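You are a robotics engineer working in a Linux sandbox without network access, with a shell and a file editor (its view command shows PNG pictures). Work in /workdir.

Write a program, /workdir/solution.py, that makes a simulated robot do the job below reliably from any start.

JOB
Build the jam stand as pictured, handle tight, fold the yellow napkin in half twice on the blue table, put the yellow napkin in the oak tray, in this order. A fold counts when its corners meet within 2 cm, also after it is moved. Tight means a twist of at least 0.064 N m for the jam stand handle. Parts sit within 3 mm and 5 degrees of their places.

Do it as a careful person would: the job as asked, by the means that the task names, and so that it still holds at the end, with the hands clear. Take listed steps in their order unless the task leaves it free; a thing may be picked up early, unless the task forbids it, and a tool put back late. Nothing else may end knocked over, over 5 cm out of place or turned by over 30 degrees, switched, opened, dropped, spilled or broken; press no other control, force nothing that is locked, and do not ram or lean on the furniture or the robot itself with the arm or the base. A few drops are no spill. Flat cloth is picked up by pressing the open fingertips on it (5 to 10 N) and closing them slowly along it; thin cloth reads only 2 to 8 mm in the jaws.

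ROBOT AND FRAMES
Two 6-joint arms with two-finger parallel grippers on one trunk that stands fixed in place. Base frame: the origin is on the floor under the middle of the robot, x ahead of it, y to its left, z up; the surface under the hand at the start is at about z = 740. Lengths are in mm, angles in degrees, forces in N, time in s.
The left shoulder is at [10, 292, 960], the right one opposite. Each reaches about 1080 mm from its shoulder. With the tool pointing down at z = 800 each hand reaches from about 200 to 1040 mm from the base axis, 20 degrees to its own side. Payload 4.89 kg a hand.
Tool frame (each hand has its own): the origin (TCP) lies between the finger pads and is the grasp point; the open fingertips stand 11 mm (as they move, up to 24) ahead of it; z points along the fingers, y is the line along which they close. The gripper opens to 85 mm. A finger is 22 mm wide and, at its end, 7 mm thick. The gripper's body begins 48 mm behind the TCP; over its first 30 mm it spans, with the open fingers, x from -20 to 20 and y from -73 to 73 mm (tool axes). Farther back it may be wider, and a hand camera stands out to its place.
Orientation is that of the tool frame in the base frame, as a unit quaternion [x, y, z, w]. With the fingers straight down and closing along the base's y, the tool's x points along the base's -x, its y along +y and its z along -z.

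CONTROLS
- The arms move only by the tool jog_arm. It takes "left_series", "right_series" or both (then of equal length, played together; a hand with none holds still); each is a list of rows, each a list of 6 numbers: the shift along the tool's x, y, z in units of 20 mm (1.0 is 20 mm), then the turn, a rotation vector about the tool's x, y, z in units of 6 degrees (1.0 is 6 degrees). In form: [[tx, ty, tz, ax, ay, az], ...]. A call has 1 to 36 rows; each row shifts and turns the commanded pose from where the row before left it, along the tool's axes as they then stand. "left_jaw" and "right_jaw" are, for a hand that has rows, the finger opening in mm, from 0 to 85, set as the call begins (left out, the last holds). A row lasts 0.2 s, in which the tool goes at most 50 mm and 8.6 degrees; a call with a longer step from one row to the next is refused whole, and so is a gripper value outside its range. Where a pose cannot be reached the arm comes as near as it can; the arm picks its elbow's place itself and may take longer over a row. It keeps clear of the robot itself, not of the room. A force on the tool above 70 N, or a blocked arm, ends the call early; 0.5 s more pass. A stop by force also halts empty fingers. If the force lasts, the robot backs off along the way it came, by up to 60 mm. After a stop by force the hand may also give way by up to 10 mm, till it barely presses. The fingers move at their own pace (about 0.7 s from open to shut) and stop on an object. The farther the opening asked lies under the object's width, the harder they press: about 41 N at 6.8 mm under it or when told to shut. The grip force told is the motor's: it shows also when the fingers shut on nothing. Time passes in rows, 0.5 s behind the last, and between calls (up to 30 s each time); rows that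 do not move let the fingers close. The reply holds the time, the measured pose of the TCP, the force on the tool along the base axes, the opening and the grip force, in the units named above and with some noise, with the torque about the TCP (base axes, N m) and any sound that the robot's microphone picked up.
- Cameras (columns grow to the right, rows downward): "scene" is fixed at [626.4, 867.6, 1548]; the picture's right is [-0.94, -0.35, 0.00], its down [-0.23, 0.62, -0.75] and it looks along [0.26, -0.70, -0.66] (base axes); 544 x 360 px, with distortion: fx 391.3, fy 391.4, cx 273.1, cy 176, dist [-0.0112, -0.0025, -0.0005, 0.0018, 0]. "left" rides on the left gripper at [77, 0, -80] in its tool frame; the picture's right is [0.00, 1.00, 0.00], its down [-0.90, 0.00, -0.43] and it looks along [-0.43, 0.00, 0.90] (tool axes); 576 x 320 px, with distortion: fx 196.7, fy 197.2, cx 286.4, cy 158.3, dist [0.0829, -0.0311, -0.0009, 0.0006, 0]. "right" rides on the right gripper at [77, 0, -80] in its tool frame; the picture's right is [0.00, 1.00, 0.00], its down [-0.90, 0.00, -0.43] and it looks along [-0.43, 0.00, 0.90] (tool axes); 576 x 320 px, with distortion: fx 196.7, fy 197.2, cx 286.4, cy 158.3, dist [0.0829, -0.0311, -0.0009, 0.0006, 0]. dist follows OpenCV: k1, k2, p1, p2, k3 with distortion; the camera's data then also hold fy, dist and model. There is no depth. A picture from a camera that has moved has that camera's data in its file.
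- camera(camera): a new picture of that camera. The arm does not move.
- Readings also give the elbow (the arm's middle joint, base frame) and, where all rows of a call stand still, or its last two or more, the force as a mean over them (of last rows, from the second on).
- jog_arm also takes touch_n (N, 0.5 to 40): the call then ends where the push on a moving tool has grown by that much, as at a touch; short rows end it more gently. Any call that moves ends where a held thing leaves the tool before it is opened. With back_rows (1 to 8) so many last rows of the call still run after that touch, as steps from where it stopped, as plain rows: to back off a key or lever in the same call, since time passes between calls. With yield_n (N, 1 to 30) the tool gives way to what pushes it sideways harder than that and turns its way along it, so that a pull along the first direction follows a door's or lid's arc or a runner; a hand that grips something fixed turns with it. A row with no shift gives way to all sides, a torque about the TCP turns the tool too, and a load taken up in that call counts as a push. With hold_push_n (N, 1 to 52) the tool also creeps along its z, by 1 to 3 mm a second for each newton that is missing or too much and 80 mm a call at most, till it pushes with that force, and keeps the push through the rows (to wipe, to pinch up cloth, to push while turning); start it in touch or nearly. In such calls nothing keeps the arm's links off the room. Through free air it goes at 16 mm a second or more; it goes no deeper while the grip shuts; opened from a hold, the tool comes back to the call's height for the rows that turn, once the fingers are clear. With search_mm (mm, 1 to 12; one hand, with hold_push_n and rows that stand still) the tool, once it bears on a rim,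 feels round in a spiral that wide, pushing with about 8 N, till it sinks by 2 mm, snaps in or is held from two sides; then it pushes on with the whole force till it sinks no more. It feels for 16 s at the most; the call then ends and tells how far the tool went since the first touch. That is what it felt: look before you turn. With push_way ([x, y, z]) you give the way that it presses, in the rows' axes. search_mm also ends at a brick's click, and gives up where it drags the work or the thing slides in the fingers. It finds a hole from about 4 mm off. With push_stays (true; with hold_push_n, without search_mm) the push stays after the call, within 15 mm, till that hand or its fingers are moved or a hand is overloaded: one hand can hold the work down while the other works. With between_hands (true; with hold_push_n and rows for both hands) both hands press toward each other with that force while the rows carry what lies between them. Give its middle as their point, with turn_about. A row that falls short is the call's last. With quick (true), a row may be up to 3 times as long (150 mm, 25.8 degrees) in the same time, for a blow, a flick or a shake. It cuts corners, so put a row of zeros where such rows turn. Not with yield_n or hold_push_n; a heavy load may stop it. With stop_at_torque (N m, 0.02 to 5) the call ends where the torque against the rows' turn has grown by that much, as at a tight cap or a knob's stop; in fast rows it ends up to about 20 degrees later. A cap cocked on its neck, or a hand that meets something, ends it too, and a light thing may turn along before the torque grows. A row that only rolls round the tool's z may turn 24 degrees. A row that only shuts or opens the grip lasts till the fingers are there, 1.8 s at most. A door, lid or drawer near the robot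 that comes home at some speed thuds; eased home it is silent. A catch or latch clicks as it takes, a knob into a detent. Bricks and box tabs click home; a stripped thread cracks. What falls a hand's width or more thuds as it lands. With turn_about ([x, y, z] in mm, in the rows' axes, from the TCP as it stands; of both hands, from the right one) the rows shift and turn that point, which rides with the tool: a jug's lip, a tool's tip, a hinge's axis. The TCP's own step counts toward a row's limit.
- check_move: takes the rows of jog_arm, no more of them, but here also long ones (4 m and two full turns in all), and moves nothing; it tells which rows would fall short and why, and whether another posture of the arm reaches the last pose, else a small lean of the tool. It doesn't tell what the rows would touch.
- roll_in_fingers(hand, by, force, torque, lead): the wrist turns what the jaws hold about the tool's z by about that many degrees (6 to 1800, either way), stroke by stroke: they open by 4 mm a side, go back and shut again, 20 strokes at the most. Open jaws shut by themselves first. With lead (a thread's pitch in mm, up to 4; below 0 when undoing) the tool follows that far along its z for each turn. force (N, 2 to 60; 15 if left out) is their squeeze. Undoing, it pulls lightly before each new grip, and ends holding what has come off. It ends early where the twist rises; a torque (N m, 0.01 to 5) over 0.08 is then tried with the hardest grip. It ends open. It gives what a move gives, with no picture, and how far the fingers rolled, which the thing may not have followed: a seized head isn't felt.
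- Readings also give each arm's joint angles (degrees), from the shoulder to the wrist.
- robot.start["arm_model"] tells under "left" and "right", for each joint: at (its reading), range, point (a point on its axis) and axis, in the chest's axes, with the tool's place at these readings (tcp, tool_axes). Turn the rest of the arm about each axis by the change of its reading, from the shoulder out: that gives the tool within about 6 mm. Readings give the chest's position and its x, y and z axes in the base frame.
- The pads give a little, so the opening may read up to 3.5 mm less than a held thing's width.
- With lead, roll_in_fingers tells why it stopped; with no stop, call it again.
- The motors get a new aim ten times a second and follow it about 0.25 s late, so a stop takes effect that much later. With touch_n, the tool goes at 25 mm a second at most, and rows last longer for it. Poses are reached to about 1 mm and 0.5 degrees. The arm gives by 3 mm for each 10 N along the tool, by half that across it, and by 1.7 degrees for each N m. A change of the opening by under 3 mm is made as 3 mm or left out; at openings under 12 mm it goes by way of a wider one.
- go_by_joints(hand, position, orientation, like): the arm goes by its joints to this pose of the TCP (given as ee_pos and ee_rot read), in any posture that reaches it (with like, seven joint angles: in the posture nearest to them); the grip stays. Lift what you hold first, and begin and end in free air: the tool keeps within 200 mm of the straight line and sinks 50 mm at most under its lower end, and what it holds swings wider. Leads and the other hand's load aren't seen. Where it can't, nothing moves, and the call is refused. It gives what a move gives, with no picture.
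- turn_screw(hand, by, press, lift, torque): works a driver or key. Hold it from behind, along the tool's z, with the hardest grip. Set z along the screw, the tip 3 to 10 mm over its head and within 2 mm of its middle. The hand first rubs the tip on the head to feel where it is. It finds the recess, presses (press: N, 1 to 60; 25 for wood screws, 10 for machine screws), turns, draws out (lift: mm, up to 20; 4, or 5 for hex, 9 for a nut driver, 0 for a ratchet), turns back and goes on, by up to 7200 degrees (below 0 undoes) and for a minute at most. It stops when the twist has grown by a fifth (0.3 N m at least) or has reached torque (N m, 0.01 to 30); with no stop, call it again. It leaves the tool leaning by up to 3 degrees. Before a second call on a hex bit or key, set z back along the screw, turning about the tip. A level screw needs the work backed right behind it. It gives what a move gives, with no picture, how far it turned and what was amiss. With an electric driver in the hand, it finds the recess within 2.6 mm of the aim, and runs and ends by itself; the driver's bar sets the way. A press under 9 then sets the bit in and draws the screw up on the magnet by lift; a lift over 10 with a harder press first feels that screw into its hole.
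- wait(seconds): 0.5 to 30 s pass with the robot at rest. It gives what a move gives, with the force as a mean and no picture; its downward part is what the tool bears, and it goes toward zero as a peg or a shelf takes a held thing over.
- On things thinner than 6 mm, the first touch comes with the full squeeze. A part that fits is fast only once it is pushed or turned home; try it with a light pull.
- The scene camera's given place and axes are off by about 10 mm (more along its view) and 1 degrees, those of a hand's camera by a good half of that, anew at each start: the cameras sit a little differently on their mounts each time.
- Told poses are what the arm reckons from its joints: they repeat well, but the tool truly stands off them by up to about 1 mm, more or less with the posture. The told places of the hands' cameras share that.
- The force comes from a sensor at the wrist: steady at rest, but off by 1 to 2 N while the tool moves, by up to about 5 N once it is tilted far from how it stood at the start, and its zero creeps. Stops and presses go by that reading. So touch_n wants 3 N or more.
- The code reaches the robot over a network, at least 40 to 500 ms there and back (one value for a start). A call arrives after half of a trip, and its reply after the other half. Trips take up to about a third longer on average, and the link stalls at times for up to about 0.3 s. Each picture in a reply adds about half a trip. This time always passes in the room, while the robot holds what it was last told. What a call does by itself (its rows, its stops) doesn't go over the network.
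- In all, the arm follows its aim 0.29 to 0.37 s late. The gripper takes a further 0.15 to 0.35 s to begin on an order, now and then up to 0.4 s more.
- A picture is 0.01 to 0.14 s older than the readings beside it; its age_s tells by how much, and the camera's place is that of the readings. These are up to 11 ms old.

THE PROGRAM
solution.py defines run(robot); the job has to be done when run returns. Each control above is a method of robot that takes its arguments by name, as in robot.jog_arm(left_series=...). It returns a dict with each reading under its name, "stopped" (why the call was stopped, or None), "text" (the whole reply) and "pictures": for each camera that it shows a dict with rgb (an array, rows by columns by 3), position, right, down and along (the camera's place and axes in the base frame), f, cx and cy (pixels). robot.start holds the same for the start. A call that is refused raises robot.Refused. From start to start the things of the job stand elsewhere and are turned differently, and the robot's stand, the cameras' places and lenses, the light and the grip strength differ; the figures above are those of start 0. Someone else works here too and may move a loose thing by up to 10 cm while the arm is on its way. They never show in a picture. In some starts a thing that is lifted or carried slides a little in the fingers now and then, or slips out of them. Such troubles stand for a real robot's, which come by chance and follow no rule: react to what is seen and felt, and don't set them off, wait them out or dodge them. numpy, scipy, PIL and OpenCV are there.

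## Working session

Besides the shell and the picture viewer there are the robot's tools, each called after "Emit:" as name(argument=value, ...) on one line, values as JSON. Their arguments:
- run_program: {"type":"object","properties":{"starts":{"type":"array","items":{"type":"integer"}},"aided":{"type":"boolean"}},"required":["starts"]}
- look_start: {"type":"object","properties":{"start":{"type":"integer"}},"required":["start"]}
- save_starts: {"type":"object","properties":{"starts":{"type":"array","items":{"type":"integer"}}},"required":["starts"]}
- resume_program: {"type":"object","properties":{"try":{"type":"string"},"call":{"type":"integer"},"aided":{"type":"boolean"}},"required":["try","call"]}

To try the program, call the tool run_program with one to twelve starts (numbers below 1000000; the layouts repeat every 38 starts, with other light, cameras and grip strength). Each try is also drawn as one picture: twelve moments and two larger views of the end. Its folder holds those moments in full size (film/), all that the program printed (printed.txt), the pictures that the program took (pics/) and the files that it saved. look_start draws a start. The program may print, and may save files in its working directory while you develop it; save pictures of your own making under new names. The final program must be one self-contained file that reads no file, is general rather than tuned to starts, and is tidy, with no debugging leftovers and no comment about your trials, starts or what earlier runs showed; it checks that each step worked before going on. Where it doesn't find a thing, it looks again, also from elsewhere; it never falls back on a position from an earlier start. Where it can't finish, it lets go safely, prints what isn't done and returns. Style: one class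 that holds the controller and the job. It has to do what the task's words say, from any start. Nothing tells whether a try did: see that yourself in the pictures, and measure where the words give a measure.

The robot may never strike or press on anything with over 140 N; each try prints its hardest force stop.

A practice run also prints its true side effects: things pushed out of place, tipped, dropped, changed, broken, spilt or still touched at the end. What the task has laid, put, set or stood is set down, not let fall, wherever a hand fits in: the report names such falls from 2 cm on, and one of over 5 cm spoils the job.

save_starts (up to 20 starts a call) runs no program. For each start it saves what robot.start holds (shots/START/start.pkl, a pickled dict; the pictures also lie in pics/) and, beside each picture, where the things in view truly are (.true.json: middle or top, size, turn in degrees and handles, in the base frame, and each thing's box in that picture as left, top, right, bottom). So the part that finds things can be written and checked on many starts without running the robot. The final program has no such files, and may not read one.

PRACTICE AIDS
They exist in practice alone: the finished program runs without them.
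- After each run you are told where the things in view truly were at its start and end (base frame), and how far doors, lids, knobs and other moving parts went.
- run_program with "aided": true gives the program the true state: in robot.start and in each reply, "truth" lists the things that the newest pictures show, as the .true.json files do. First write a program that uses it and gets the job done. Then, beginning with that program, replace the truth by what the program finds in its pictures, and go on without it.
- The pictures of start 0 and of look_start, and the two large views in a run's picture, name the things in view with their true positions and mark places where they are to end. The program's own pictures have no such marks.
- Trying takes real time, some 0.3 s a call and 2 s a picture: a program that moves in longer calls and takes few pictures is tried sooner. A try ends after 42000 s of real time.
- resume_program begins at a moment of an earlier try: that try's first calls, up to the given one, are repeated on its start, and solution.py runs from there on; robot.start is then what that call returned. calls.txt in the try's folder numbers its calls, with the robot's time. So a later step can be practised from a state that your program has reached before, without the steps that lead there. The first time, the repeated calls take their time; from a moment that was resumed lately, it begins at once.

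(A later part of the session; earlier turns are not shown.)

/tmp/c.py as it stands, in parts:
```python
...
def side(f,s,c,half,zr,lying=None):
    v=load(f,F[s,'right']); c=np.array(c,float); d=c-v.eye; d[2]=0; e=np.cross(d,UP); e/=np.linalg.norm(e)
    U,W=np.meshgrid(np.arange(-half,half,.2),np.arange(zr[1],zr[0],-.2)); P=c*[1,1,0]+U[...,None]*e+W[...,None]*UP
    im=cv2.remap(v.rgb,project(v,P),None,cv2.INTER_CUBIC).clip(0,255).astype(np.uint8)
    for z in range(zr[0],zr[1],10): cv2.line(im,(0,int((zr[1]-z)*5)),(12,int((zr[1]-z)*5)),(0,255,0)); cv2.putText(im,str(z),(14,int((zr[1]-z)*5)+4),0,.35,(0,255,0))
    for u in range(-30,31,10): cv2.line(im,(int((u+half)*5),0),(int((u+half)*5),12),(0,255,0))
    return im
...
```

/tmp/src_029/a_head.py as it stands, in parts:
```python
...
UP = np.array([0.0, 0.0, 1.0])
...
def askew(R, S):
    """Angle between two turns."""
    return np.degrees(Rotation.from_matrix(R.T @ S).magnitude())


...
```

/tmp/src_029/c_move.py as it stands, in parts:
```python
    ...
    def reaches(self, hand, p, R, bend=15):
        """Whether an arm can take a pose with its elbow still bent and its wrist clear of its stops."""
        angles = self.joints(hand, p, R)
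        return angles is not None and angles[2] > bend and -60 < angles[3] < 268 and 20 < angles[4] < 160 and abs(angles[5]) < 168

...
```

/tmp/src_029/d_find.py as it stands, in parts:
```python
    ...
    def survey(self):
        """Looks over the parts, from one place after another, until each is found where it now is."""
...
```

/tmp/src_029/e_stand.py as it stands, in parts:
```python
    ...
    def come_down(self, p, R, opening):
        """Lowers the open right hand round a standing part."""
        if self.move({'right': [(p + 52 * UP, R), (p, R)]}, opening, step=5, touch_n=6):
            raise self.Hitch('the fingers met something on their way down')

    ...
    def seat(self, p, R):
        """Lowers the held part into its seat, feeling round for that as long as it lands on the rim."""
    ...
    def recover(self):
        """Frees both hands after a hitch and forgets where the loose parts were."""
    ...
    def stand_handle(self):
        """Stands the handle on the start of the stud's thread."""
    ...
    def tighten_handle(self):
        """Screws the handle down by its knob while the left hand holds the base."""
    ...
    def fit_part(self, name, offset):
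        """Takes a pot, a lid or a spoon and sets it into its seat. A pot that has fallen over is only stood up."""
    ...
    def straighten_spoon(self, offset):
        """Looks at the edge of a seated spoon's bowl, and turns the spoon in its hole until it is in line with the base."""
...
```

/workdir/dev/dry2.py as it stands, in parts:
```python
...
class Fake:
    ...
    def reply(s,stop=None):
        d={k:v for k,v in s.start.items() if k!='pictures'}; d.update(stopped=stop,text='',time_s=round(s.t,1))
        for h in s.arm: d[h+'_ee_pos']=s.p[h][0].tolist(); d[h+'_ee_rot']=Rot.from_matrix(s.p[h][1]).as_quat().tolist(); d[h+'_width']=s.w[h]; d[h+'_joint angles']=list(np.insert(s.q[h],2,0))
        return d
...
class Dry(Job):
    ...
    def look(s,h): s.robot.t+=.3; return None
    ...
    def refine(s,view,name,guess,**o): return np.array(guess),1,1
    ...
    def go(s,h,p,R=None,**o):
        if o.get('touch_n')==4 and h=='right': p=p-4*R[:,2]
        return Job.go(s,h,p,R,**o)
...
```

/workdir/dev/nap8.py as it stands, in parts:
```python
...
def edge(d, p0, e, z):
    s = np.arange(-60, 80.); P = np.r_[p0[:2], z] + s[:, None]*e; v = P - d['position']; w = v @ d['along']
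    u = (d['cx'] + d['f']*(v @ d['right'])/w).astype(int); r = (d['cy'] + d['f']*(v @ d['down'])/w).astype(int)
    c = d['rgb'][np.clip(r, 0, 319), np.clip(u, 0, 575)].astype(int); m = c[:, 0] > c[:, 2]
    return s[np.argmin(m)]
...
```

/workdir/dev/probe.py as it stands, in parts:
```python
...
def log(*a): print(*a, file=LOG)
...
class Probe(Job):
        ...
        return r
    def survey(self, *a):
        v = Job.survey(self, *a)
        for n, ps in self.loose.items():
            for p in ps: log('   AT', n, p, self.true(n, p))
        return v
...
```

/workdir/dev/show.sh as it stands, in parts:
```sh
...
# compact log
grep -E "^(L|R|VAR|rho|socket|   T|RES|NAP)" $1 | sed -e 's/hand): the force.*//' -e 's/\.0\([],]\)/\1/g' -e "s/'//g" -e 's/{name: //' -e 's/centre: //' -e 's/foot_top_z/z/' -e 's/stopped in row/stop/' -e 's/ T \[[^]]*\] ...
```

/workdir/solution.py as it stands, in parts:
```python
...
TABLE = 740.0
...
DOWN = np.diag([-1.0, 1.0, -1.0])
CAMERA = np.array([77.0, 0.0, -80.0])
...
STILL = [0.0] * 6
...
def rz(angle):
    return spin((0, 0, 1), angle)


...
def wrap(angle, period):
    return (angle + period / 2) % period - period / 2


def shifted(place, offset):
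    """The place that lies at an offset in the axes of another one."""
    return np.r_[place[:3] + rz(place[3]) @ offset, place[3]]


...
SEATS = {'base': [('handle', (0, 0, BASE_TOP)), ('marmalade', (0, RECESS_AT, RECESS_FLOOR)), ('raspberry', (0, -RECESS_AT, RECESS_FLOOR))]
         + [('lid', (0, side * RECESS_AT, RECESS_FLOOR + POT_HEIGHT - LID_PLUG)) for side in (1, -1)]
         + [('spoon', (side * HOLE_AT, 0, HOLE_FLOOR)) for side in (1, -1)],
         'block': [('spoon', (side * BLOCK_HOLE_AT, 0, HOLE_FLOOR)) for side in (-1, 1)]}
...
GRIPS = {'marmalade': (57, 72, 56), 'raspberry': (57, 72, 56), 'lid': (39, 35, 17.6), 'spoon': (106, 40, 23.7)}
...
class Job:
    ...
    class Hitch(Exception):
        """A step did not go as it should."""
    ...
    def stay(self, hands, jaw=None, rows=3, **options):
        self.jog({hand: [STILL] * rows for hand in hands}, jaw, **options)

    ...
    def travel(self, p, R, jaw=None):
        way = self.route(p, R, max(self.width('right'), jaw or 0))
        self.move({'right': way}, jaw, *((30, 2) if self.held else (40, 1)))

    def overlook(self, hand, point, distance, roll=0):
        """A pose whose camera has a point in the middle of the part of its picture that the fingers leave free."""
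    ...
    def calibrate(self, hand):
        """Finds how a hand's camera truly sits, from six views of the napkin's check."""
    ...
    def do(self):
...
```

```bash
cd /workdir; cat > dev/ed.py <<'E'
def sub(f,a,b):
    import glob
    f=glob.glob('/workdir/src/'+f+'*')[0]
    s=open(f).read(); assert s.count(a)==1,(f,a,s.count(a)); open(f,'w').write(s.replace(a,b))
E
cd dev; python - <<'E'
from ed import sub
sub('a_',"""'marmalade', 'glow', 44""","""'marmalade', 'red glow', 44""")
sub('a_',"""'raspberry', 'glow', 44""","""'raspberry', 'red glow', 44""")
sub('a_',"""# Its corners hang so far over the table's edge, where all layers can be taken together, so far from its side.
OVERHANG, INSET, EDGE_GAP = 16, 15, 2.5
""","""# Its corners are laid so far over the table's edge. There all layers are taken, so far from the hem and from the table.
OVERHANG, INSET, EDGE_GAP = 16, 15, 2.5

# Spots of the table over which the right hand looks for the parts.
LOOKOUTS = [(745, -340), (900, -400), (720, -500), (900, -200), (680, -200), (780, -40)]
""")
sub('c_',"""    def raised(self, hand, p, R, z):
        \"\"\"A position lifted to a height, and drawn in if that is beyond the arm's reach.\"\"\"
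        if p[2] >= z:
            return p
        spots = [np.array([p[0] - back, p[1], z]) for back in range(0, 120, 12)]
        return next((spot for spot in spots if self.reaches(hand, spot, R, 10)), spots[0])
""","""    def drawn_in(self, hand, p, R, bend):
        \"\"\"A position, or a nearer one if that is beyond the arm's reach.\"\"\"
        return next((p - (back, 0, 0) for back in range(0, 120, 12) if self.reaches(hand, p - (back, 0, 0), R, bend)), p)

    def raised(self, hand, p, R, z):
        return p if p[2] >= z else self.drawn_in(hand, np.r_[p[:2], z], R, 10)
""")
sub('c_',"""            for detour in (0, 0.25, -0.25, 0.45, -0.45) if self.held else (0,):
                middle = (a + b) / 2 + detour * np.cross(UP, b - a)
""","""            halfway = self.drawn_in('right', (a + b) / 2, blend[13], 10 + askew(S, R) / 8)
            for detour in (0, 0.25, -0.25, 0.45, -0.45) if self.held else (0,):
                middle = halfway + detour * np.cross(UP, b - a)
""")
sub('c_',"""        return [(a, S), ((a + b) / 2, blend[13]), (b, R), (p, R)]
""","""        return [(a, S), (halfway, blend[13]), (b, R), (p, R)]
""")
sub('d_',"""    def survey(self):
        \"\"\"Looks over the parts, from one place after another, until each is found where it now is.\"\"\"
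        for x, y in ((745, -340), (900, -400), (720, -500), (900, -200), (680, -200), (780, -40)):
""","""    def survey(self, first):
        \"\"\"Looks over the parts, from one lookout after another, until each is found where it now is.\"\"\"
        for x, y in LOOKOUTS[first:] + LOOKOUTS[:first]:
""")
sub('e_',"""                self.survey()
""","""                self.survey(first=repeats)
                repeats = 0
""") if 0 else None
sub('e_',"        for _ in range(30):\n            height","        for _ in range(18):\n            height")
E
grep -n "def straighten_spoon" -A42 ../src/e_stand.py | head -5
```

```text
289:    def straighten_spoon(self, offset):
290-        """Looks at the edge of a seated spoon's bowl, and turns the spoon in its hole until it is in line with the base."""
291-        due, (height, opening, width) = shifted(self.loose['base'][0], offset), GRIPS['spoon']
292-        grip = due[:3] + height * UP
293-        for _ in range(4):
```

```bash
cd /workdir/dev; python - <<'E'
from ed import sub
s=open('../src/e_stand.py').read()
i=s.index("    def straighten_spoon"); 
s=s[:i]+'''    def straighten_spoon(self, offset):
        """Looks straight down on a seated spoon, and turns it in its hole until its bowl is in line with the base."""
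        due, (height, opening, width) = shifted(self.loose['base'][0], offset), GRIPS['spoon']
        grip, R = due[:3] + height * UP, rz(due[3]) @ DOWN
        for _ in range(3):
            self.travel(grip + 40 * UP - CAMERA[0] * R[:, 0], R, jaw=85)
            place, sight, match = self.refine(self.look('right'), 'spoon', due, play=(10, 10, 0, 60))
            off = wrap(place[3] - due[3], 180)
            if match < 0.6 or not 3.5 < abs(off) < 36:
                return
            self.travel(grip + 60 * UP, rz(np.clip(off, -28, 28)) @ R, jaw=opening)
            self.come_down(grip, self.aim['right'][1], opening)
            self.stay(['right'], jaw=width - 4)
            self.go('right', grip, rz(np.clip(off, -28, 28) - off) @ R)
            self.stay(['right'], jaw=opening)
            self.go('right', grip + 60 * UP, step=20)

    def build_stand(self):
        """Looks at the parts and does the next step of the leaflet, until every part is seen in its seat."""
        self.calibrate('right')
        hitches = 0
        for _ in range(32):
            try:
                self.survey(first=max(hitches - 1, 0))
                empty = [seat for seat in SEATS['base'] if seat not in self.riders['base']]
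                if not empty:
                    return
                if empty[0][0] == 'handle':
                    self.stand_handle()
                elif not self.tight:
                    self.tighten_handle()
                else:
                    self.fit_part(*empty[0])
                hitches = 0
            except self.Hitch:
                hitches += 1
                if hitches == len(LOOKOUTS):
                    raise
                self.recover()
        raise self.Hitch('its parts do not come together')

'''
s=s.replace("self.come_down(grip, self.aim['right'][1], opening)","self.come_down(grip, rz(np.clip(off, -28, 28)) @ R, opening)")
open('../src/e_stand.py','w').write(s)
sub('e_',"""            off = wrap(place[3] - due[3], 180)
            if match < 0.6 or not 3.5 < abs(off) < 36:
                return
            self.travel(grip + 60 * UP, rz(np.clip(off, -28, 28)) @ R, jaw=opening)
            self.come_down(grip, rz(np.clip(off, -28, 28)) @ R, opening)
            self.stay(['right'], jaw=width - 4)
            self.go('right', grip, rz(np.clip(off, -28, 28) - off) @ R)
""","""            off = wrap(place[3] - due[3], 180)
            if match < 0.6 or not 3.5 < abs(off) < 34:
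                return
            turned = rz(np.clip(off, -28, 28)) @ R
            self.travel(grip + 60 * UP, turned, jaw=opening)
            self.come_down(grip, turned, opening)
            self.stay(['right'], jaw=width - 4)
            self.go('right', grip, rz(-off) @ turned)
""")
E
sed -i 's/def survey(self, \*a):/def survey(self, **a):/; s/v = Job.survey(self, \*a)/v = Job.survey(self, **a)/' probe.py
cat > inj2.py <<'E'
# dev only: stand only; spoons seated with a deliberate yaw error; deliberate drops
class Inj(Probe):
    drop_in = None
    def bring(self, offset, yaw, hover):
        if self.held.name == 'spoon' and self.held.source == 'block':
            d = self.rng.choice([0, 4, -4, 8, -8, 14, -14, 22, -22]); log('INJECT spoon yaw', d); yaw += d
        return Probe.bring(self, offset, yaw, hover)
    def grip(self, name, *a):
        Probe.grip(self, name, *a)
        kind = 'pot' if name in ('marmalade', 'raspberry') else name
        self.drop_in = None
        if kind in self.drops and self.rng.random() < (1 if kind == 'handle' or self.seen.get(kind) else 0.5):
            self.drops.remove(kind); self.drop_in = int(self.rng.choice([3, 4, 5, 7, 9, 12, 15])); log('INJECT drop', name, 'after rows', self.drop_in)
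        self.seen[kind] = 1
    def jog(self, rows, jaw, **o):
        if self.held and self.drop_in is not None and 'right' in rows and 'touch_n' not in o:
            if len(rows['right']) >= self.drop_in:
                k, self.drop_in = self.drop_in, None
                Probe.jog(self, {'right': rows['right'][:k]}, jaw, **o)
                Probe.jog(self, {'right': [STILL] * 2}, self.held.width + 9)
                Probe.jog(self, {'right': [STILL] * 2}, max(self.held.width - 11, 0))
                raise self.Hitch('injected drop')
            self.drop_in -= len(rows['right'])
        return Probe.jog(self, rows, jaw, **o)
    def fold_once(self):
        self.travel(*self.overlook('right', (745, -340, TABLE), 300), jaw=85); self.look('right')
        raise self.Hitch('stand only')
def run(robot):
    j = Inj(robot); j.rng = np.random.default_rng(int(abs(sum(robot.start['right_ee_pos'])) * 10) + int(robot.start['pictures']['scene']['rgb'].sum() % 1000))
    j.drops = ['spoon'] + [j.rng.choice(['pot', 'lid', 'pot', 'lid', 'handle'])]; j.seen = {}
    try: j.do()
    except Exception: log('FAILED', traceback.format_exc()); print(traceback.format_exc()[-600:])
    log('END', j.reply['time_s'])
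E
timeout 500 python dry2.py 29 30 2 2>&1 | cut -c1-260; cd ..; cat src/[a-y]_*.py dev/probe.py dev/inj2.py > solution.py; python -m py_compile solution.py
```

```text
The jam stand is built, and the napkin lies folded in the tray.
29 time 474 calls 138 cpu 6
The jam stand is built, and the napkin lies folded in the tray.
30 time 476 calls 140 cpu 8
2 call 13 take_lying<stand_handle {'right': (2, 4, True, np.False_, array([1083., -237.,  759.]), array([  2.,  91.,   5., 129.,  88.,  58.]), 2)} near 686
2 call 14 stay<grip<grip<take_lying<stand_handle {'right': (0, 3, True, np.False_, array([1083., -237.,  759.]), array([  2.,  91.,   5., 129.,  88.,  58.]), 0)} near 687
   put lying handle [1004. -230.  740.  -90.]The jam stand is built, and the napkin lies folded in the tray.
2 time 504 calls 151 cpu 22
```

Emit:
run_program(starts=[34,35,36,49,50,51,63,64,65,66,67,70], aided=true)

```text
start 34: the program ran to its end; ended at 528 s after 220 calls; force stops 0; side effects: none; picture: runs/030_start34/film.png
truly, at the start (base frame, mm): jam stand base middle [699.0, -288.0, 755.0], turned -89.0 degrees; marmalade pot middle [800.0, -220.0, 770.0], turned -82.0 degrees; jam pot lid middle [887.0, -229.0, 754.0], turned -107.0 degrees; raspberry jam pot middle [806.0, -306.0, 770.0], turned -84.0 degrees; jam pot lid middle [927.0, -354.0, 754.0], turned -76.0 degrees; jam spoon middle [877.0, -440.0, 804.0], turned -113.0 degrees; jam spoon middle [925.0, -461.0, 804.0], turned -113.0 degrees; jam stand handle middle [1027.0, -271.0, 751.0], turned -166.0 degrees; yellow napkin middle [835.0, 25.0, 741.0], its own corners [[637.0, 177.0, 741.0], [679.0, -172.0, 741.0], [1034.0, -129.0, 741.0], [991.0, 221.0, 741.0]], 99% lying open; blue table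 top [960.0, 20.0, 740.0], turned -90.0 degrees; napkin tray top [925.0, 399.0, 745.0], turned -110.0 degrees; spoon block middle [901.0, -450.0, 751.0], turned -113.0 degrees
truly, at the end (base frame, mm): jam stand base middle [700.0, -288.0, 755.0], turned -89.0 degrees; marmalade pot middle [700.0, -234.0, 783.0], turned -125.0 degrees; jam pot lid middle [700.0, -234.0, 821.0], turned -152.0 degrees; raspberry jam pot middle [701.0, -342.0, 783.0], turned -42.0 degrees; jam pot lid middle [701.0, -341.0, 821.0], turned -9.0 degrees; jam spoon middle [732.0, -288.0, 804.0], turned -107.0 degrees; jam spoon middle [668.0, -289.0, 804.0], turned -90.0 degrees; jam stand handle middle [700.0, -288.0, 820.0], turned -41.0 degrees; yellow napkin middle [835.0, 25.0, 741.0], its own corners [[637.0, 177.0, 741.0], [679.0, -172.0, 741.0], [1034.0, -129.0, 741.0], [991.0, 221.0, 741.0]], 99% lying open; blue table top [960.0, 20.0, 740.0], turned -90.0 degrees; napkin tray top [925.0, 399.0, 745.0], turned -110.0 degrees; spoon block middle [896.0, -454.0, 751.0], turned -108.0 degrees
Not done: the first fold, the second fold, laying the napkin in the tray (stand only).

start 35: the program ran to its end; ended at 552 s after 220 calls; force stops 0; side effects: none; picture: runs/030_start35/film.png
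truly, at the start (base frame, mm): jam stand base middle [688.0, -279.0, 755.0], turned -98.0 degrees; marmalade pot middle [835.0, -202.0, 770.0], turned -91.0 degrees; jam pot lid middle [878.0, -296.0, 754.0], turned -91.0 degrees; raspberry jam pot middle [796.0, -336.0, 770.0], turned -104.0 degrees; jam pot lid middle [947.0, -411.0, 754.0], turned -97.0 degrees; jam spoon middle [823.0, -434.0, 804.0], turned -93.0 degrees; jam spoon middle [875.0, -436.0, 804.0], turned -93.0 degrees; jam stand handle middle [963.0, -286.0, 751.0], turned -157.0 degrees; yellow napkin middle [835.0, 25.0, 741.0], its own corners [[637.0, 177.0, 741.0], [679.0, -172.0, 741.0], [1034.0, -129.0, 741.0], [991.0, 221.0, 741.0]], 99% lying open; blue table top [960.0, 20.0, 740.0], turned -90.0 degrees; napkin tray top [784.0, 410.0, 745.0], turned -97.0 degrees; spoon block middle [849.0, -435.0, 751.0], turned -93.0 degrees
truly, at the end (base frame, mm): jam stand base middle [687.0, -280.0, 755.0], turned -97.0 degrees; marmalade pot middle [693.0, -227.0, 783.0], turned -143.0 degrees; jam pot lid middle [693.0, -227.0, 821.0], turned -144.0 degrees; raspberry jam pot middle [680.0, -333.0, 783.0], turned -69.0 degrees; jam pot lid middle [679.0, -332.0, 821.0], turned -75.0 degrees; jam spoon middle [718.0, -283.0, 804.0], turned -97.0 degrees; jam spoon middle [655.0, -275.0, 804.0], turned -98.0 degrees; jam stand handle middle [687.0, -280.0, 820.0], turned -31.0 degrees; yellow napkin middle [835.0, 25.0, 741.0], its own corners [[637.0, 177.0, 741.0], [679.0, -172.0, 741.0], [1034.0, -129.0, 741.0], [991.0, 221.0, 741.0]], 99% lying open; blue table top [960.0, 20.0, 740.0], turned -90.0 degrees; napkin tray top [784.0, 410.0, 745.0], turned -97.0 degrees; oak tray middle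 [784.0, 410.0, 757.0], turned -97.0 degrees; spoon block middle [849.0, -433.0, 751.0], turned -96.0 degrees
Not done: the first fold, the second fold, laying the napkin in the tray (stand only).

start 36: the program ran to its end; ended at 396 s after 125 calls; force stops 0; side effects: none; picture: runs/030_start36/film.png
truly, at the start (base frame, mm): jam stand base middle [684.0, -318.0, 755.0], turned -97.0 degrees; marmalade pot middle [845.0, -193.0, 770.0], turned -108.0 degrees; jam pot lid middle [897.0, -279.0, 754.0], turned -101.0 degrees; raspberry jam pot middle [798.0, -321.0, 770.0], turned -93.0 degrees; jam pot lid middle [949.0, -380.0, 754.0], turned -113.0 degrees; jam spoon middle [794.0, -466.0, 804.0], turned -76.0 degrees; jam spoon middle [844.0, -453.0, 804.0], turned -76.0 degrees; jam stand handle middle [1023.0, -217.0, 751.0], turned -159.0 degrees; yellow napkin middle [835.0, 25.0, 741.0], its own corners [[637.0, 177.0, 741.0], [679.0, -172.0, 741.0], [1034.0, -129.0, 741.0], [991.0, 221.0, 741.0]], 99% lying open; blue table top [960.0, 20.0, 740.0], turned -90.0 degrees; napkin tray top [809.0, 433.0, 745.0], turned -75.0 degrees; spoon block middle [819.0, -460.0, 751.0], turned -76.0 degrees; oak tray middle [809.0, 433.0, 757.0], turned -75.0 degrees
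truly, at the end (base frame, mm): jam stand base middle [684.0, -318.0, 755.0], turned -97.0 degrees; marmalade pot middle [691.0, -264.0, 783.0], turned -164.0 degrees; jam pot lid middle [897.0, -279.0, 754.0], turned -101.0 degrees; raspberry jam pot middle [835.0, -300.0, 768.0], turned 65.0 degrees; jam pot lid middle [949.0, -380.0, 754.0], turned -113.0 degrees; jam spoon middle [797.0, -472.0, 804.0], turned -73.0 degrees; jam spoon middle [846.0, -456.0, 804.0], turned -73.0 degrees; jam stand handle middle [684.0, -318.0, 820.0], turned -43.0 degrees; yellow napkin middle [835.0, 25.0, 741.0], its own corners [[637.0, 177.0, 741.0], [679.0, -172.0, 741.0], [1034.0, -129.0, 741.0], [991.0, 221.0, 741.0]], 99% lying open; blue table top [960.0, 20.0, 740.0], turned -90.0 degrees; napkin tray top [809.0, 433.0, 745.0], turned -75.0 degrees; oak tray middle [809.0, 433.0, 757.0], turned -75.0 degrees; spoon block middle [822.0, -464.0, 751.0], turned -72.0 degrees
Not done: building the jam stand, the first fold, the second fold, laying the napkin in the tray (the fingers did not get round the raspberry).

start 49: the program ran to its end; ended at 680 s after 254 calls; force stops 0; side effects: none; picture: runs/030_start49/film.png
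truly, at the start (base frame, mm): jam stand base middle [690.0, -272.0, 755.0], turned -93.0 degrees; marmalade pot middle [802.0, -249.0, 770.0], turned -91.0 degrees; jam pot lid middle [879.0, -261.0, 754.0], turned -98.0 degrees; raspberry jam pot middle [794.0, -324.0, 770.0], turned -94.0 degrees; jam pot lid middle [919.0, -349.0, 754.0], turned -99.0 degrees; jam spoon middle [717.0, -423.0, 804.0], turned -80.0 degrees; jam spoon middle [768.0, -414.0, 804.0], turned -80.0 degrees; jam stand handle middle [952.0, -220.0, 751.0], turned -175.0 degrees; yellow napkin middle [835.0, 25.0, 741.0], its own corners [[637.0, 177.0, 741.0], [679.0, -172.0, 741.0], [1034.0, -129.0, 741.0], [991.0, 221.0, 741.0]], 99% lying open; blue table top [960.0, 20.0, 740.0], turned -90.0 degrees; napkin tray top [847.0, 379.0, 745.0], turned -83.0 degrees; spoon block middle [743.0, -419.0, 751.0], turned -80.0 degrees
truly, at the end (base frame, mm): jam stand base middle [690.0, -272.0, 755.0], turned -94.0 degrees; marmalade pot middle [693.0, -219.0, 783.0], turned -125.0 degrees; jam pot lid middle [692.0, -220.0, 821.0], turned -146.0 degrees; raspberry jam pot middle [686.0, -325.0, 783.0], turned -52.0 degrees; jam pot lid middle [686.0, -325.0, 821.0], turned 4.0 degrees; jam spoon middle [786.0, -295.0, 746.0], turned -41.0 degrees; jam spoon middle [819.0, -402.0, 759.0], turned -79.0 degrees; jam stand handle middle [690.0, -272.0, 820.0], turned -25.0 degrees; yellow napkin middle [835.0, 25.0, 741.0], its own corners [[637.0, 177.0, 741.0], [679.0, -172.0, 741.0], [1034.0, -129.0, 741.0], [991.0, 221.0, 741.0]], 99% lying open; blue table top [960.0, 20.0, 740.0], turned -90.0 degrees; napkin tray top [847.0, 379.0, 745.0], turned -83.0 degrees; spoon block middle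 [743.0, -419.0, 751.0], turned -80.0 degrees; oak tray middle [847.0, 379.0, 757.0], turned -83.0 degrees
Not done: building the jam stand, the first fold, the second fold, laying the napkin in the tray (a fallen spoon can not be brought into the far hole).

start 50: the program ran to its end; ended at 624 s after 215 calls; force stops 0; side effects: none; picture: runs/030_start50/film.png
truly, at the start (base frame, mm): jam stand base middle [687.0, -274.0, 755.0], turned -83.0 degrees; marmalade pot middle [873.0, -192.0, 770.0], turned -100.0 degrees; jam pot lid middle [903.0, -271.0, 754.0], turned -91.0 degrees; raspberry jam pot middle [807.0, -308.0, 770.0], turned -94.0 degrees; jam pot lid middle [969.0, -360.0, 754.0], turned -81.0 degrees; jam spoon middle [740.0, -436.0, 804.0], turned -104.0 degrees; jam spoon middle [790.0, -449.0, 804.0], turned -104.0 degrees; jam stand handle middle [1005.0, -213.0, 751.0], turned -174.0 degrees; yellow napkin middle [835.0, 25.0, 741.0], its own corners [[637.0, 177.0, 741.0], [679.0, -172.0, 741.0], [1034.0, -129.0, 741.0], [991.0, 221.0, 741.0]], 99% lying open; blue table top [960.0, 20.0, 740.0], turned -90.0 degrees; napkin tray top [804.0, 416.0, 745.0], turned -78.0 degrees; spoon block middle [765.0, -443.0, 751.0], turned -104.0 degrees; oak tray middle [804.0, 416.0, 757.0], turned -78.0 degrees
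truly, at the end (base frame, mm): jam stand base middle [686.0, -275.0, 755.0], turned -84.0 degrees; marmalade pot middle [680.0, -222.0, 783.0], turned -138.0 degrees; jam pot lid middle [679.0, -223.0, 821.0], turned -128.0 degrees; raspberry jam pot middle [691.0, -328.0, 783.0], turned -43.0 degrees; jam pot lid middle [691.0, -328.0, 821.0], turned -14.0 degrees; jam spoon middle [730.0, -439.0, 768.0], turned -105.0 degrees; jam spoon middle [797.0, -451.0, 804.0], turned -104.0 degrees; jam stand handle middle [686.0, -275.0, 820.0], turned -30.0 degrees; yellow napkin middle [835.0, 25.0, 741.0], its own corners [[637.0, 177.0, 741.0], [679.0, -172.0, 741.0], [1034.0, -129.0, 741.0], [991.0, 221.0, 741.0]], 99% lying open; blue table top [960.0, 20.0, 740.0], turned -90.0 degrees; napkin tray top [804.0, 416.0, 745.0], turned -78.0 degrees; spoon block middle [765.0, -443.0, 751.0], turned -104.0 degrees; oak tray middle [804.0, 416.0, 757.0], turned -78.0 degrees
Not done: building the jam stand, the first fold, the second fold, laying the napkin in the tray (not found: spoon).

start 51: the program ran to its end; ended at 636 s after 242 calls; force stops 0; side effects: none; picture: runs/030_start51/film.png
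truly, at the start (base frame, mm): jam stand base middle [686.0, -325.0, 755.0], turned -95.0 degrees; marmalade pot middle [821.0, -199.0, 770.0], turned -99.0 degrees; jam pot lid middle [911.0, -228.0, 754.0], turned -121.0 degrees; raspberry jam pot middle [796.0, -297.0, 770.0], turned -98.0 degrees; jam pot lid middle [928.0, -340.0, 754.0], turned -80.0 degrees; jam spoon middle [806.0, -471.0, 804.0], turned -80.0 degrees; jam spoon middle [857.0, -462.0, 804.0], turned -80.0 degrees; jam stand handle middle [1024.0, -253.0, 751.0], turned 174.0 degrees; yellow napkin middle [835.0, 25.0, 741.0], its own corners [[637.0, 177.0, 741.0], [679.0, -172.0, 741.0], [1034.0, -129.0, 741.0], [991.0, 221.0, 741.0]], 99% lying open; blue table top [960.0, 20.0, 740.0], turned -90.0 degrees; napkin tray top [826.0, 414.0, 745.0], turned -84.0 degrees; spoon block middle [832.0, -467.0, 751.0], turned -80.0 degrees
truly, at the end (base frame, mm): jam stand base middle [706.0, -334.0, 755.0], turned -100.0 degrees; marmalade pot middle [716.0, -281.0, 783.0], turned -150.0 degrees; jam pot lid middle [717.0, -281.0, 821.0], turned -174.0 degrees; raspberry jam pot middle [697.0, -387.0, 783.0], turned -72.0 degrees; jam pot lid middle [698.0, -387.0, 821.0], turned -49.0 degrees; jam spoon middle [735.0, -315.0, 768.0], turned 88.0 degrees; jam spoon middle [738.0, -340.0, 804.0], turned -129.0 degrees; jam stand handle middle [706.0, -334.0, 820.0], turned -75.0 degrees; yellow napkin middle [835.0, 25.0, 741.0], its own corners [[637.0, 177.0, 741.0], [679.0, -172.0, 741.0], [1034.0, -129.0, 741.0], [991.0, 221.0, 741.0]], 99% lying open; blue table top [960.0, 20.0, 740.0], turned -90.0 degrees; napkin tray top [826.0, 414.0, 745.0], turned -84.0 degrees; oak tray middle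 [826.0, 414.0, 757.0], turned -84.0 degrees; spoon block middle [832.0, -466.0, 751.0], turned -81.0 degrees
Not done: the first fold, the second fold, laying the napkin in the tray (stand only).

start 63: the program ran to its end; ended at 535 s after 197 calls; force stops 0; side effects: none; picture: runs/030_start63/film.png
truly, at the start (base frame, mm): jam stand base middle [688.0, -285.0, 755.0], turned -86.0 degrees; marmalade pot middle [848.0, -191.0, 770.0], turned -78.0 degrees; jam pot lid middle [950.0, -192.0, 754.0], turned -118.0 degrees; raspberry jam pot middle [785.0, -313.0, 770.0], turned -89.0 degrees; jam pot lid middle [953.0, -389.0, 754.0], turned -76.0 degrees; jam spoon middle [760.0, -450.0, 804.0], turned -67.0 degrees; jam spoon middle [808.0, -430.0, 804.0], turned -67.0 degrees; jam stand handle middle [1042.0, -276.0, 751.0], turned 175.0 degrees; yellow napkin middle [835.0, 25.0, 741.0], its own corners [[637.0, 177.0, 741.0], [679.0, -172.0, 741.0], [1034.0, -129.0, 741.0], [991.0, 221.0, 741.0]], 99% lying open; blue table top [960.0, 20.0, 740.0], turned -90.0 degrees; napkin tray top [910.0, 413.0, 745.0], turned -83.0 degrees; spoon block middle [784.0, -440.0, 751.0], turned -67.0 degrees
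truly, at the end (base frame, mm): jam stand base middle [689.0, -284.0, 755.0], turned -86.0 degrees; marmalade pot middle [685.0, -231.0, 783.0], turned -118.0 degrees; jam pot lid middle [685.0, -230.0, 821.0], turned 170.0 degrees; raspberry jam pot middle [693.0, -337.0, 783.0], turned -40.0 degrees; jam pot lid middle [693.0, -336.0, 821.0], turned -28.0 degrees; jam spoon middle [720.0, -282.0, 804.0], turned -87.0 degrees; jam spoon middle [656.0, -287.0, 804.0], turned -160.0 degrees; jam stand handle middle [689.0, -284.0, 820.0], turned -29.0 degrees; yellow napkin middle [835.0, 25.0, 741.0], its own corners [[637.0, 177.0, 741.0], [679.0, -172.0, 741.0], [1034.0, -129.0, 741.0], [991.0, 221.0, 741.0]], 99% lying open; blue table top [960.0, 20.0, 740.0], turned -90.0 degrees; napkin tray top [910.0, 413.0, 745.0], turned -83.0 degrees; spoon block middle [784.0, -440.0, 751.0], turned -67.0 degrees; oak tray middle [910.0, 413.0, 757.0], turned -83.0 degrees
Not done: the first fold, the second fold, laying the napkin in the tray (stand only).

start 64: the program ran to its end; ended at 612 s after 222 calls; force stops 0; side effects: none; picture: runs/030_start64/film.png
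truly, at the start (base frame, mm): jam stand base middle [701.0, -286.0, 755.0], turned -88.0 degrees; marmalade pot middle [842.0, -196.0, 770.0], turned -85.0 degrees; jam pot lid middle [914.0, -285.0, 754.0], turned -86.0 degrees; raspberry jam pot middle [798.0, -344.0, 770.0], turned -88.0 degrees; jam pot lid middle [899.0, -364.0, 754.0], turned -90.0 degrees; jam spoon middle [783.0, -450.0, 804.0], turned -83.0 degrees; jam spoon middle [835.0, -444.0, 804.0], turned -83.0 degrees; jam stand handle middle [986.0, -272.0, 751.0], turned -167.0 degrees; yellow napkin middle [835.0, 25.0, 741.0], its own corners [[637.0, 177.0, 741.0], [679.0, -172.0, 741.0], [1034.0, -129.0, 741.0], [991.0, 221.0, 741.0]], 99% lying open; blue table top [960.0, 20.0, 740.0], turned -90.0 degrees; napkin tray top [919.0, 419.0, 745.0], turned -107.0 degrees; spoon block middle [809.0, -447.0, 751.0], turned -83.0 degrees; oak tray middle [919.0, 419.0, 757.0], turned -107.0 degrees
truly, at the end (base frame, mm): jam stand base middle [700.0, -287.0, 755.0], turned -89.0 degrees; marmalade pot middle [699.0, -234.0, 783.0], turned -131.0 degrees; jam pot lid middle [702.0, -340.0, 821.0], turned -56.0 degrees; raspberry jam pot middle [702.0, -341.0, 783.0], turned -42.0 degrees; jam pot lid middle [699.0, -235.0, 821.0], turned -133.0 degrees; jam spoon middle [732.0, -286.0, 804.0], turned -89.0 degrees; jam spoon middle [857.0, -444.0, 809.0], turned -84.0 degrees; jam stand handle middle [700.0, -287.0, 820.0], turned -64.0 degrees; yellow napkin middle [835.0, 25.0, 741.0], its own corners [[637.0, 177.0, 741.0], [679.0, -172.0, 741.0], [1034.0, -129.0, 741.0], [991.0, 221.0, 741.0]], 99% lying open; blue table top [960.0, 20.0, 740.0], turned -90.0 degrees; napkin tray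 top [919.0, 419.0, 745.0], turned -107.0 degrees; spoon block middle [809.0, -447.0, 751.0], turned -83.0 degrees
Not done: building the jam stand, the first fold, the second fold, laying the napkin in the tray (the lying spoon is no longer where it was).

start 65: the program ran to its end; ended at 668 s after 227 calls; force stops 0; side effects: none; picture: runs/030_start65/film.png
truly, at the start (base frame, mm): jam stand base middle [664.0, -319.0, 755.0], turned -91.0 degrees; marmalade pot middle [786.0, -247.0, 770.0], turned -85.0 degrees; jam pot lid middle [885.0, -192.0, 754.0], turned -109.0 degrees; raspberry jam pot middle [789.0, -335.0, 770.0], turned -77.0 degrees; jam pot lid middle [880.0, -304.0, 754.0], turned -95.0 degrees; jam spoon middle [826.0, -436.0, 804.0], turned -98.0 degrees; jam spoon middle [878.0, -443.0, 804.0], turned -98.0 degrees; jam stand handle middle [979.0, -317.0, 751.0], turned -148.0 degrees; yellow napkin middle [835.0, 25.0, 741.0], its own corners [[637.0, 177.0, 741.0], [679.0, -172.0, 741.0], [1034.0, -129.0, 741.0], [991.0, 221.0, 741.0]], 99% lying open; blue table top [960.0, 20.0, 740.0], turned -90.0 degrees; napkin tray top [932.0, 404.0, 745.0], turned -89.0 degrees; spoon block middle [852.0, -440.0, 751.0], turned -98.0 degrees
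truly, at the end (base frame, mm): jam stand base middle [664.0, -319.0, 755.0], turned -92.0 degrees; marmalade pot middle [665.0, -266.0, 783.0], turned -133.0 degrees; jam pot lid middle [663.0, -373.0, 821.0], turned -67.0 degrees; raspberry jam pot middle [662.0, -373.0, 783.0], turned -45.0 degrees; jam pot lid middle [666.0, -267.0, 821.0], turned -141.0 degrees; jam spoon middle [757.0, -378.0, 798.0], turned -94.0 degrees; jam spoon middle [878.0, -443.0, 804.0], turned -98.0 degrees; jam stand handle middle [664.0, -319.0, 820.0], turned 21.0 degrees; yellow napkin middle [835.0, 25.0, 741.0], its own corners [[637.0, 177.0, 741.0], [679.0, -172.0, 741.0], [1034.0, -129.0, 741.0], [991.0, 221.0, 741.0]], 99% lying open; blue table top [960.0, 20.0, 740.0], turned -90.0 degrees; napkin tray top [932.0, 404.0, 745.0], turned -89.0 degrees; spoon block middle [852.0, -440.0, 751.0], turned -98.0 degrees
Not done: building the jam stand, the first fold, the second fold, laying the napkin in the tray (not found: spoon).

start 66: the program ran to its end; ended at 504 s after 200 calls; force stops 0; side effects: none; picture: runs/030_start66/film.png
truly, at the start (base frame, mm): jam stand base middle [675.0, -317.0, 755.0], turned -93.0 degrees; marmalade pot middle [851.0, -198.0, 770.0], turned -97.0 degrees; jam pot lid middle [870.0, -289.0, 754.0], turned -89.0 degrees; raspberry jam pot middle [773.0, -346.0, 770.0], turned -88.0 degrees; jam pot lid middle [949.0, -334.0, 754.0], turned -87.0 degrees; jam spoon middle [810.0, -446.0, 804.0], turned -108.0 degrees; jam spoon middle [860.0, -462.0, 804.0], turned -108.0 degrees; jam stand handle middle [1017.0, -272.0, 751.0], turned -171.0 degrees; yellow napkin middle [835.0, 25.0, 741.0], its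 own corners [[637.0, 177.0, 741.0], [679.0, -172.0, 741.0], [1034.0, -129.0, 741.0], [991.0, 221.0, 741.0]], 99% lying open; blue table top [960.0, 20.0, 740.0], turned -90.0 degrees; napkin tray top [904.0, 393.0, 745.0], turned -100.0 degrees; spoon block middle [835.0, -454.0, 751.0], turned -108.0 degrees; oak tray middle [904.0, 393.0, 757.0], turned -100.0 degrees
truly, at the end (base frame, mm): jam stand base middle [686.0, -318.0, 755.0], turned -93.0 degrees; marmalade pot middle [689.0, -264.0, 783.0], turned -145.0 degrees; jam pot lid middle [688.0, -264.0, 821.0], turned -164.0 degrees; raspberry jam pot middle [683.0, -372.0, 783.0], turned -49.0 degrees; jam pot lid middle [683.0, -373.0, 821.0], turned -48.0 degrees; jam spoon middle [718.0, -319.0, 804.0], turned -85.0 degrees; jam spoon middle [653.0, -316.0, 804.0], turned -93.0 degrees; jam stand handle middle [686.0, -318.0, 820.0], turned -35.0 degrees; yellow napkin middle [835.0, 25.0, 741.0], its own corners [[637.0, 177.0, 741.0], [679.0, -172.0, 741.0], [1034.0, -129.0, 741.0], [991.0, 221.0, 741.0]], 99% lying open; blue table top [960.0, 20.0, 740.0], turned -90.0 degrees; napkin tray top [904.0, 393.0, 745.0], turned -100.0 degrees; spoon block middle [836.0, -455.0, 751.0], turned -107.0 degrees; oak tray middle [904.0, 393.0, 757.0], turned -100.0 degrees
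Not done: the first fold, the second fold, laying the napkin in the tray (stand only).

start 67: the program ran to its end; ended at 814 s after 275 calls; force stops 0; side effects: none; picture: runs/030_start67/film.png
truly, at the start (base frame, mm): jam stand base middle [681.0, -335.0, 755.0], turned -99.0 degrees; marmalade pot middle [822.0, -193.0, 770.0], turned -104.0 degrees; jam pot lid middle [901.0, -289.0, 754.0], turned -106.0 degrees; raspberry jam pot middle [806.0, -305.0, 770.0], turned -93.0 degrees; jam pot lid middle [938.0, -411.0, 754.0], turned -113.0 degrees; jam spoon middle [788.0, -445.0, 804.0], turned -75.0 degrees; jam spoon middle [839.0, -432.0, 804.0], turned -75.0 degrees; jam stand handle middle [1039.0, -230.0, 751.0], turned 161.0 degrees; yellow napkin middle [835.0, 25.0, 741.0], its own corners [[637.0, 177.0, 741.0], [679.0, -172.0, 741.0], [1034.0, -129.0, 741.0], [991.0, 221.0, 741.0]], 99% lying open; blue table top [960.0, 20.0, 740.0], turned -90.0 degrees; napkin tray top [879.0, 435.0, 745.0], turned -81.0 degrees; spoon block middle [814.0, -439.0, 751.0], turned -75.0 degrees
truly, at the end (base frame, mm): jam stand base middle [678.0, -334.0, 755.0], turned -101.0 degrees; marmalade pot middle [688.0, -282.0, 783.0], turned -164.0 degrees; jam pot lid middle [688.0, -282.0, 821.0], turned -163.0 degrees; raspberry jam pot middle [667.0, -386.0, 783.0], turned -54.0 degrees; jam pot lid middle [666.0, -386.0, 821.0], turned -80.0 degrees; jam spoon middle [718.0, -339.0, 812.0], turned -43.0 degrees; jam spoon middle [838.0, -432.0, 804.0], turned -75.0 degrees; jam stand handle middle [678.0, -334.0, 820.0], turned 61.0 degrees; yellow napkin middle [835.0, 25.0, 741.0], its own corners [[637.0, 177.0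, 741.0], [679.0, -172.0, 741.0], [1034.0, -129.0, 741.0], [991.0, 221.0, 741.0]], 99% lying open; blue table top [960.0, 20.0, 740.0], turned -90.0 degrees; napkin tray top [879.0, 435.0, 745.0], turned -81.0 degrees; spoon block middle [813.0, -439.0, 751.0], turned -75.0 degrees; oak tray middle [879.0, 435.0, 757.0], turned -81.0 degrees
Not done: building the jam stand, the first fold, the second fold, laying the napkin in the tray (not found: spoon).

start 70: the program ran to its end; ended at 531 s after 197 calls; force stops 0; side effects: none; picture: runs/030_start70/film.png
truly, at the start (base frame, mm): jam stand base middle [697.0, -280.0, 755.0], turned -86.0 degrees; marmalade pot middle [875.0, -188.0, 770.0], turned -95.0 degrees; jam pot lid middle [880.0, -280.0, 754.0], turned -90.0 degrees; raspberry jam pot middle [808.0, -302.0, 770.0], turned -92.0 degrees; jam pot lid middle [938.0, -398.0, 754.0], turned -104.0 degrees; jam spoon middle [738.0, -450.0, 804.0], turned -91.0 degrees; jam spoon middle [790.0, -451.0, 804.0], turned -91.0 degrees; jam stand handle middle [967.0, -279.0, 751.0], turned -154.0 degrees; yellow napkin middle [835.0, 25.0, 741.0], its own corners [[637.0, 177.0, 741.0], [679.0, -172.0, 741.0], [1034.0, -129.0, 741.0], [991.0, 221.0, 741.0]], 99% lying open; blue table top [960.0, 20.0, 740.0], turned -90.0 degrees; napkin tray top [810.0, 402.0, 745.0], turned -82.0 degrees; spoon block middle [764.0, -450.0, 751.0], turned -91.0 degrees
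truly, at the end (base frame, mm): jam stand base middle [697.0, -280.0, 755.0], turned -87.0 degrees; marmalade pot middle [694.0, -227.0, 783.0], turned -137.0 degrees; jam pot lid middle [694.0, -228.0, 821.0], turned -132.0 degrees; raspberry jam pot middle [699.0, -334.0, 783.0], turned -45.0 degrees; jam pot lid middle [699.0, -333.0, 821.0], turned -56.0 degrees; jam spoon middle [729.0, -279.0, 804.0], turned -88.0 degrees; jam spoon middle [664.0, -283.0, 804.0], turned 91.0 degrees; jam stand handle middle [697.0, -280.0, 820.0], turned -62.0 degrees; yellow napkin middle [835.0, 25.0, 741.0], its own corners [[637.0, 177.0, 741.0], [679.0, -172.0, 741.0], [1034.0, -129.0, 741.0], [991.0, 221.0, 741.0]], 99% lying open; blue table top [960.0, 20.0, 740.0], turned -90.0 degrees; napkin tray top [810.0, 402.0, 745.0], turned -82.0 degrees; spoon block middle [764.0, -450.0, 751.0], turned -91.0 degrees; oak tray middle [810.0, 402.0, 757.0], turned -82.0 degrees
Not done: the first fold, the second fold, laying the napkin in the tray (stand only).
```

```bash
cd /workdir; for d in runs/030_*; do echo "== ${d#*start}: $(grep -E "INJECT|HITCH|REFUSED|FAILED" $d/log.txt | sed -e "s/HITCH Hitch('injected drop')//" -e "s/HITCH Hitch(//; s/INJECT //; s/; the commanded.*//; s/is no longer where it was/GONE/; s/stopped in row/row/; s/(right hand)//" | tr '\n' ';' | tr -d "')" | cut -c1-520)"; done; for d in runs/030_*; do echo "${d#*start}: $(grep -A1 'LOOK right straighten' $d/log.txt | grep FIT | sed -E 's/.*moved \[ *[-0-9.]+ +[-0-9.]+ +[-0-9.]+ +([-0-9.]+) *\] sight ([0-9.]+) match ([0-9.]+).* yaw ([-0-9.]+) .*/off \1 m\3 err \4 |/' | tr '\n' ' ')"; done
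```

```text
== 34: drop lid after rows 9;;drop spoon after rows 4;;spoon yaw -8;spoon yaw -4;stand only;
== 35: drop raspberry after rows 5;;drop spoon after rows 3;;spoon yaw 0;spoon yaw -22;stand only;
== 36: the raspberry is not in the jaws;drop raspberry after rows 9;;the fingers did not get round the raspberry;the fingers did not get round the raspberry;the fingers did not get round the raspberry;the fingers did not get round the raspberry;
== 49: drop lid after rows 15;;drop spoon after rows 15;spoon yaw 4;;spoon yaw 22;the spoon does not go into its seat;a fallen spoon can not be brought into the far hole;a fallen spoon can not be brought into the far hole;a fallen spoon can not be brought into the far hole;a fallen spoon can not be brought into the far hole;
== 50: the lying marmalade GONE;drop lid after rows 7;;drop spoon after rows 5;spoon yaw 8;;not found: spoon;not found: spoon;not found: spoon;not found: spoon;not found: spoon;
== 51: row 5 : the held thing left the tool;row 5 : the held thing left the tool;drop lid after rows 9;;drop spoon after rows 5;spoon yaw -22;;spoon yaw -22;the spoon has slipped out;stand only;
== 63: drop handle after rows 3;;spoon yaw 4;drop spoon after rows 15;spoon yaw -8;;row 3 : the held thing left the tool;row 11 : the held thing left the tool;stand only;
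== 64: row 5 : the held thing left the tool;drop raspberry after rows 3;;the lid GONE;spoon yaw 0;drop spoon after rows 9;spoon yaw 0;;the lying spoon GONE;the lying spoon GONE;the lying spoon GONE;the lying spoon GONE;the lying spoon GONE;
== 65: drop handle after rows 4;;the raspberry GONE;drop spoon after rows 12;spoon yaw 4;;not found: spoon;not found: spoon;not found: spoon;not found: spoon;not found: spoon;
== 66: drop lid after rows 15;;drop spoon after rows 4;;spoon yaw 4;row 4 : the held thing left the tool;spoon yaw 8;stand only;
== 67: drop handle after rows 3;;row 5 : the held thing left the tool;drop spoon after rows 4;;spoon yaw 22;row 11 : the held thing left the tool;not found: spoon;not found: spoon;not found: spoon;not found: spoon;
== 70: drop handle after rows 12;;spoon yaw 4;drop spoon after rows 7;spoon yaw 22;;stand only;
34: off -27.2 m0.50 err -9.0 | off -3.5 m0.71 err 0.7 | off -0.1 m0.75 err 1.2 | 
35: off 3.8 m0.89 err -0.9 | off -2.8 m0.78 err -3.5 | off -21.5 m0.79 err 0.9 | off 0.7 m0.86 err 1.1 | 
36: 
49: 
50: 
51: off 53.9 m0.48 err 87.4 | 
63: off 3.6 m0.81 err -0.2 | off -1.7 m0.78 err -0.5 | 
64: off -0.8 m0.94 err -0.8 | 
65: 
66: off 8.3 m0.91 err 0.2 | off 1.6 m0.91 err 1.6 | 
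67: 
70: off 4.4 m0.74 err 0.3 | off 29.4 m0.35 err 30.3 | off -1.4 m0.75 err 0.1 | 
```

```bash
cd /workdir; for d in runs/030_* runs/029_*; do awk -v s=${d#*start} '/PLAN/{p=$0} /grip<take/{g=$0} /left the tool; the/ && !/HITCH/{sub(/ F .* w /," w ",g); sub(/ F .* w /," w "); sub(/\(right hand.*/,""); print s": " (g ~ /lying/ ? p : ""); print "      " g; print "      " $0}' $d/log.txt; done | cut -c1-130
```

```text
51:    PLAN handle [1023.3 -254.7  740.  -100.4] True 10 10
      20 R 49.2 grip<take_lying<stand_handle [1017.4, -269.7, 768.9] w 9.5 33.7  
      21 R 50.9 take_lying<stand_handle [1006.8, -280.3, 816.0] w 0.0 25.3 stopped in row 5 
51:    PLAN handle [1020.2 -236.2  740.   -96. ] True 10 10
      31 R 86.9 grip<take_lying<stand_handle [1015.8, -252.3, 768.7] w 9.5 33.7  
      32 R 88.2 take_lying<stand_handle [1006.0, -264.1, 816.3] w 0.0 26.4 stopped in row 5 
63:    PLAN spoon [ 711.3 -521.6  740.  -149.5] True 0 0
      168 R 451.2 grip<take_lying<fit_part [691.9, -534.3, 769.2] w 8.1 43.8  
      169 R 452.4 take_lying<fit_part [675.9, -541.2, 795.0] w 0.0 31.7 stopped in row 3 
63:    PLAN spoon [ 714.4 -524.7  740.  -150.6] True 0 0
      181 R 496.4 grip<take_lying<fit_part [693.6, -536.4, 766.7] w 9.2 44.2  
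      187 R 513.5 touch_down<seat<fit_part [635.6, -283.5, 833.0] w 0.0 35.5 stopped in row 11 
64:    PLAN handle [ 986.1 -272.9  740.   -83.1] True 6 6
      20 R 48.0 grip<take_lying<stand_handle [986.3, -288.8, 767.6] w 9.7 32.1  
      22 R 51.5 travel<bring<stand_handle [981.5, -301.4, 863.7] w 0.0 24.2 stopped in row 5 
66: 
      144 R 382.7 grip<take_standing<fit_part [810.9, -446.7, 852.0] w 23.7 35.6  
      164 R 424.8 touch_down<seat<fit_part [706.0, -317.2, 875.7] w 12.9 0.1 stopped in row 4 
67: 
      106 R 350.7 grip<take_standing<fit_part [805.5, -304.3, 797.9] w 55.6 42.6  
      108 R 354.6 travel<bring<fit_part [805.4, -304.5, 944.4] w 45.2 0.0 stopped in row 5 
67: 
      175 R 517.7 grip<take_standing<fit_part [787.7, -445.4, 852.5] w 23.6 41.9  
      212 R 600.6 touch_down<seat<fit_part [708.7, -338.3, 857.3] w 12.1 0.0 stopped in row 11 
111: 
      47 R 185.5 grip<take_standing<fit_part [834.4, -201.3, 797.7] w 55.6 35.6  
      48 R 187.9 take_standing<fit_part [834.2, -201.3, 821.8] w 45.2 0.0 stopped in row 4 
27:    PLAN handle [ 980.5 -316.1  740.   -63. ] True 12 12
      20 R 45.7 grip<take_lying<stand_handle [985.3, -331.6, 769.3] w 9.6 41.6  
      22 R 50.2 travel<bring<stand_handle [951.8, -315.4, 888.6] w 0.0 31.4 stopped in row 7 
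28: 
      129 R 362.7 grip<take_standing<fit_part [859.6, -462.0, 852.6] w 23.6 39.7  
      159 R 435.4 straighten_spoon<fit_part [642.1, -315.7, 852.6] w 12.0 0.3 stopped in row 1 
29: 
      151 R 427.2 grip<take_standing<fit_part [838.2, -432.4, 853.0] w 23.6 30.3  
      163 R 457.0 straighten_spoon<fit_part [645.5, -330.6, 852.5] w 15.1 0.0 stopped in row 3 
30:    PLAN handle [1028.9 -239.9  740.   -65.2] True 24 24
      22 R 55.9 grip<take_lying<stand_handle [1029.5, -258.4, 769.6] w 9.9 38.2  
      23 R 57.5 take_lying<stand_handle [1017.0, -277.9, 813.4] w 0.0 28.3 stopped in row 5 
30:    PLAN handle [1033.1 -236.4  740.   -62.3] True 26 26
      35 R 96.7 grip<take_lying<stand_handle [1034.2, -255.5, 769.7] w 9.7 37.7  
      36 R 98.3 take_lying<stand_handle [1021.4, -276.7, 812.4] w 0.0 29.8 stopped in row 5 
30: 
      110 R 354.3 grip<take_standing<fit_part [897.3, -284.6, 778.8] w 17.6 37.2  
      111 R 356.0 take_standing<fit_part [897.0, -284.6, 800.7] w 5.5 0.0 stopped in row 4 
```

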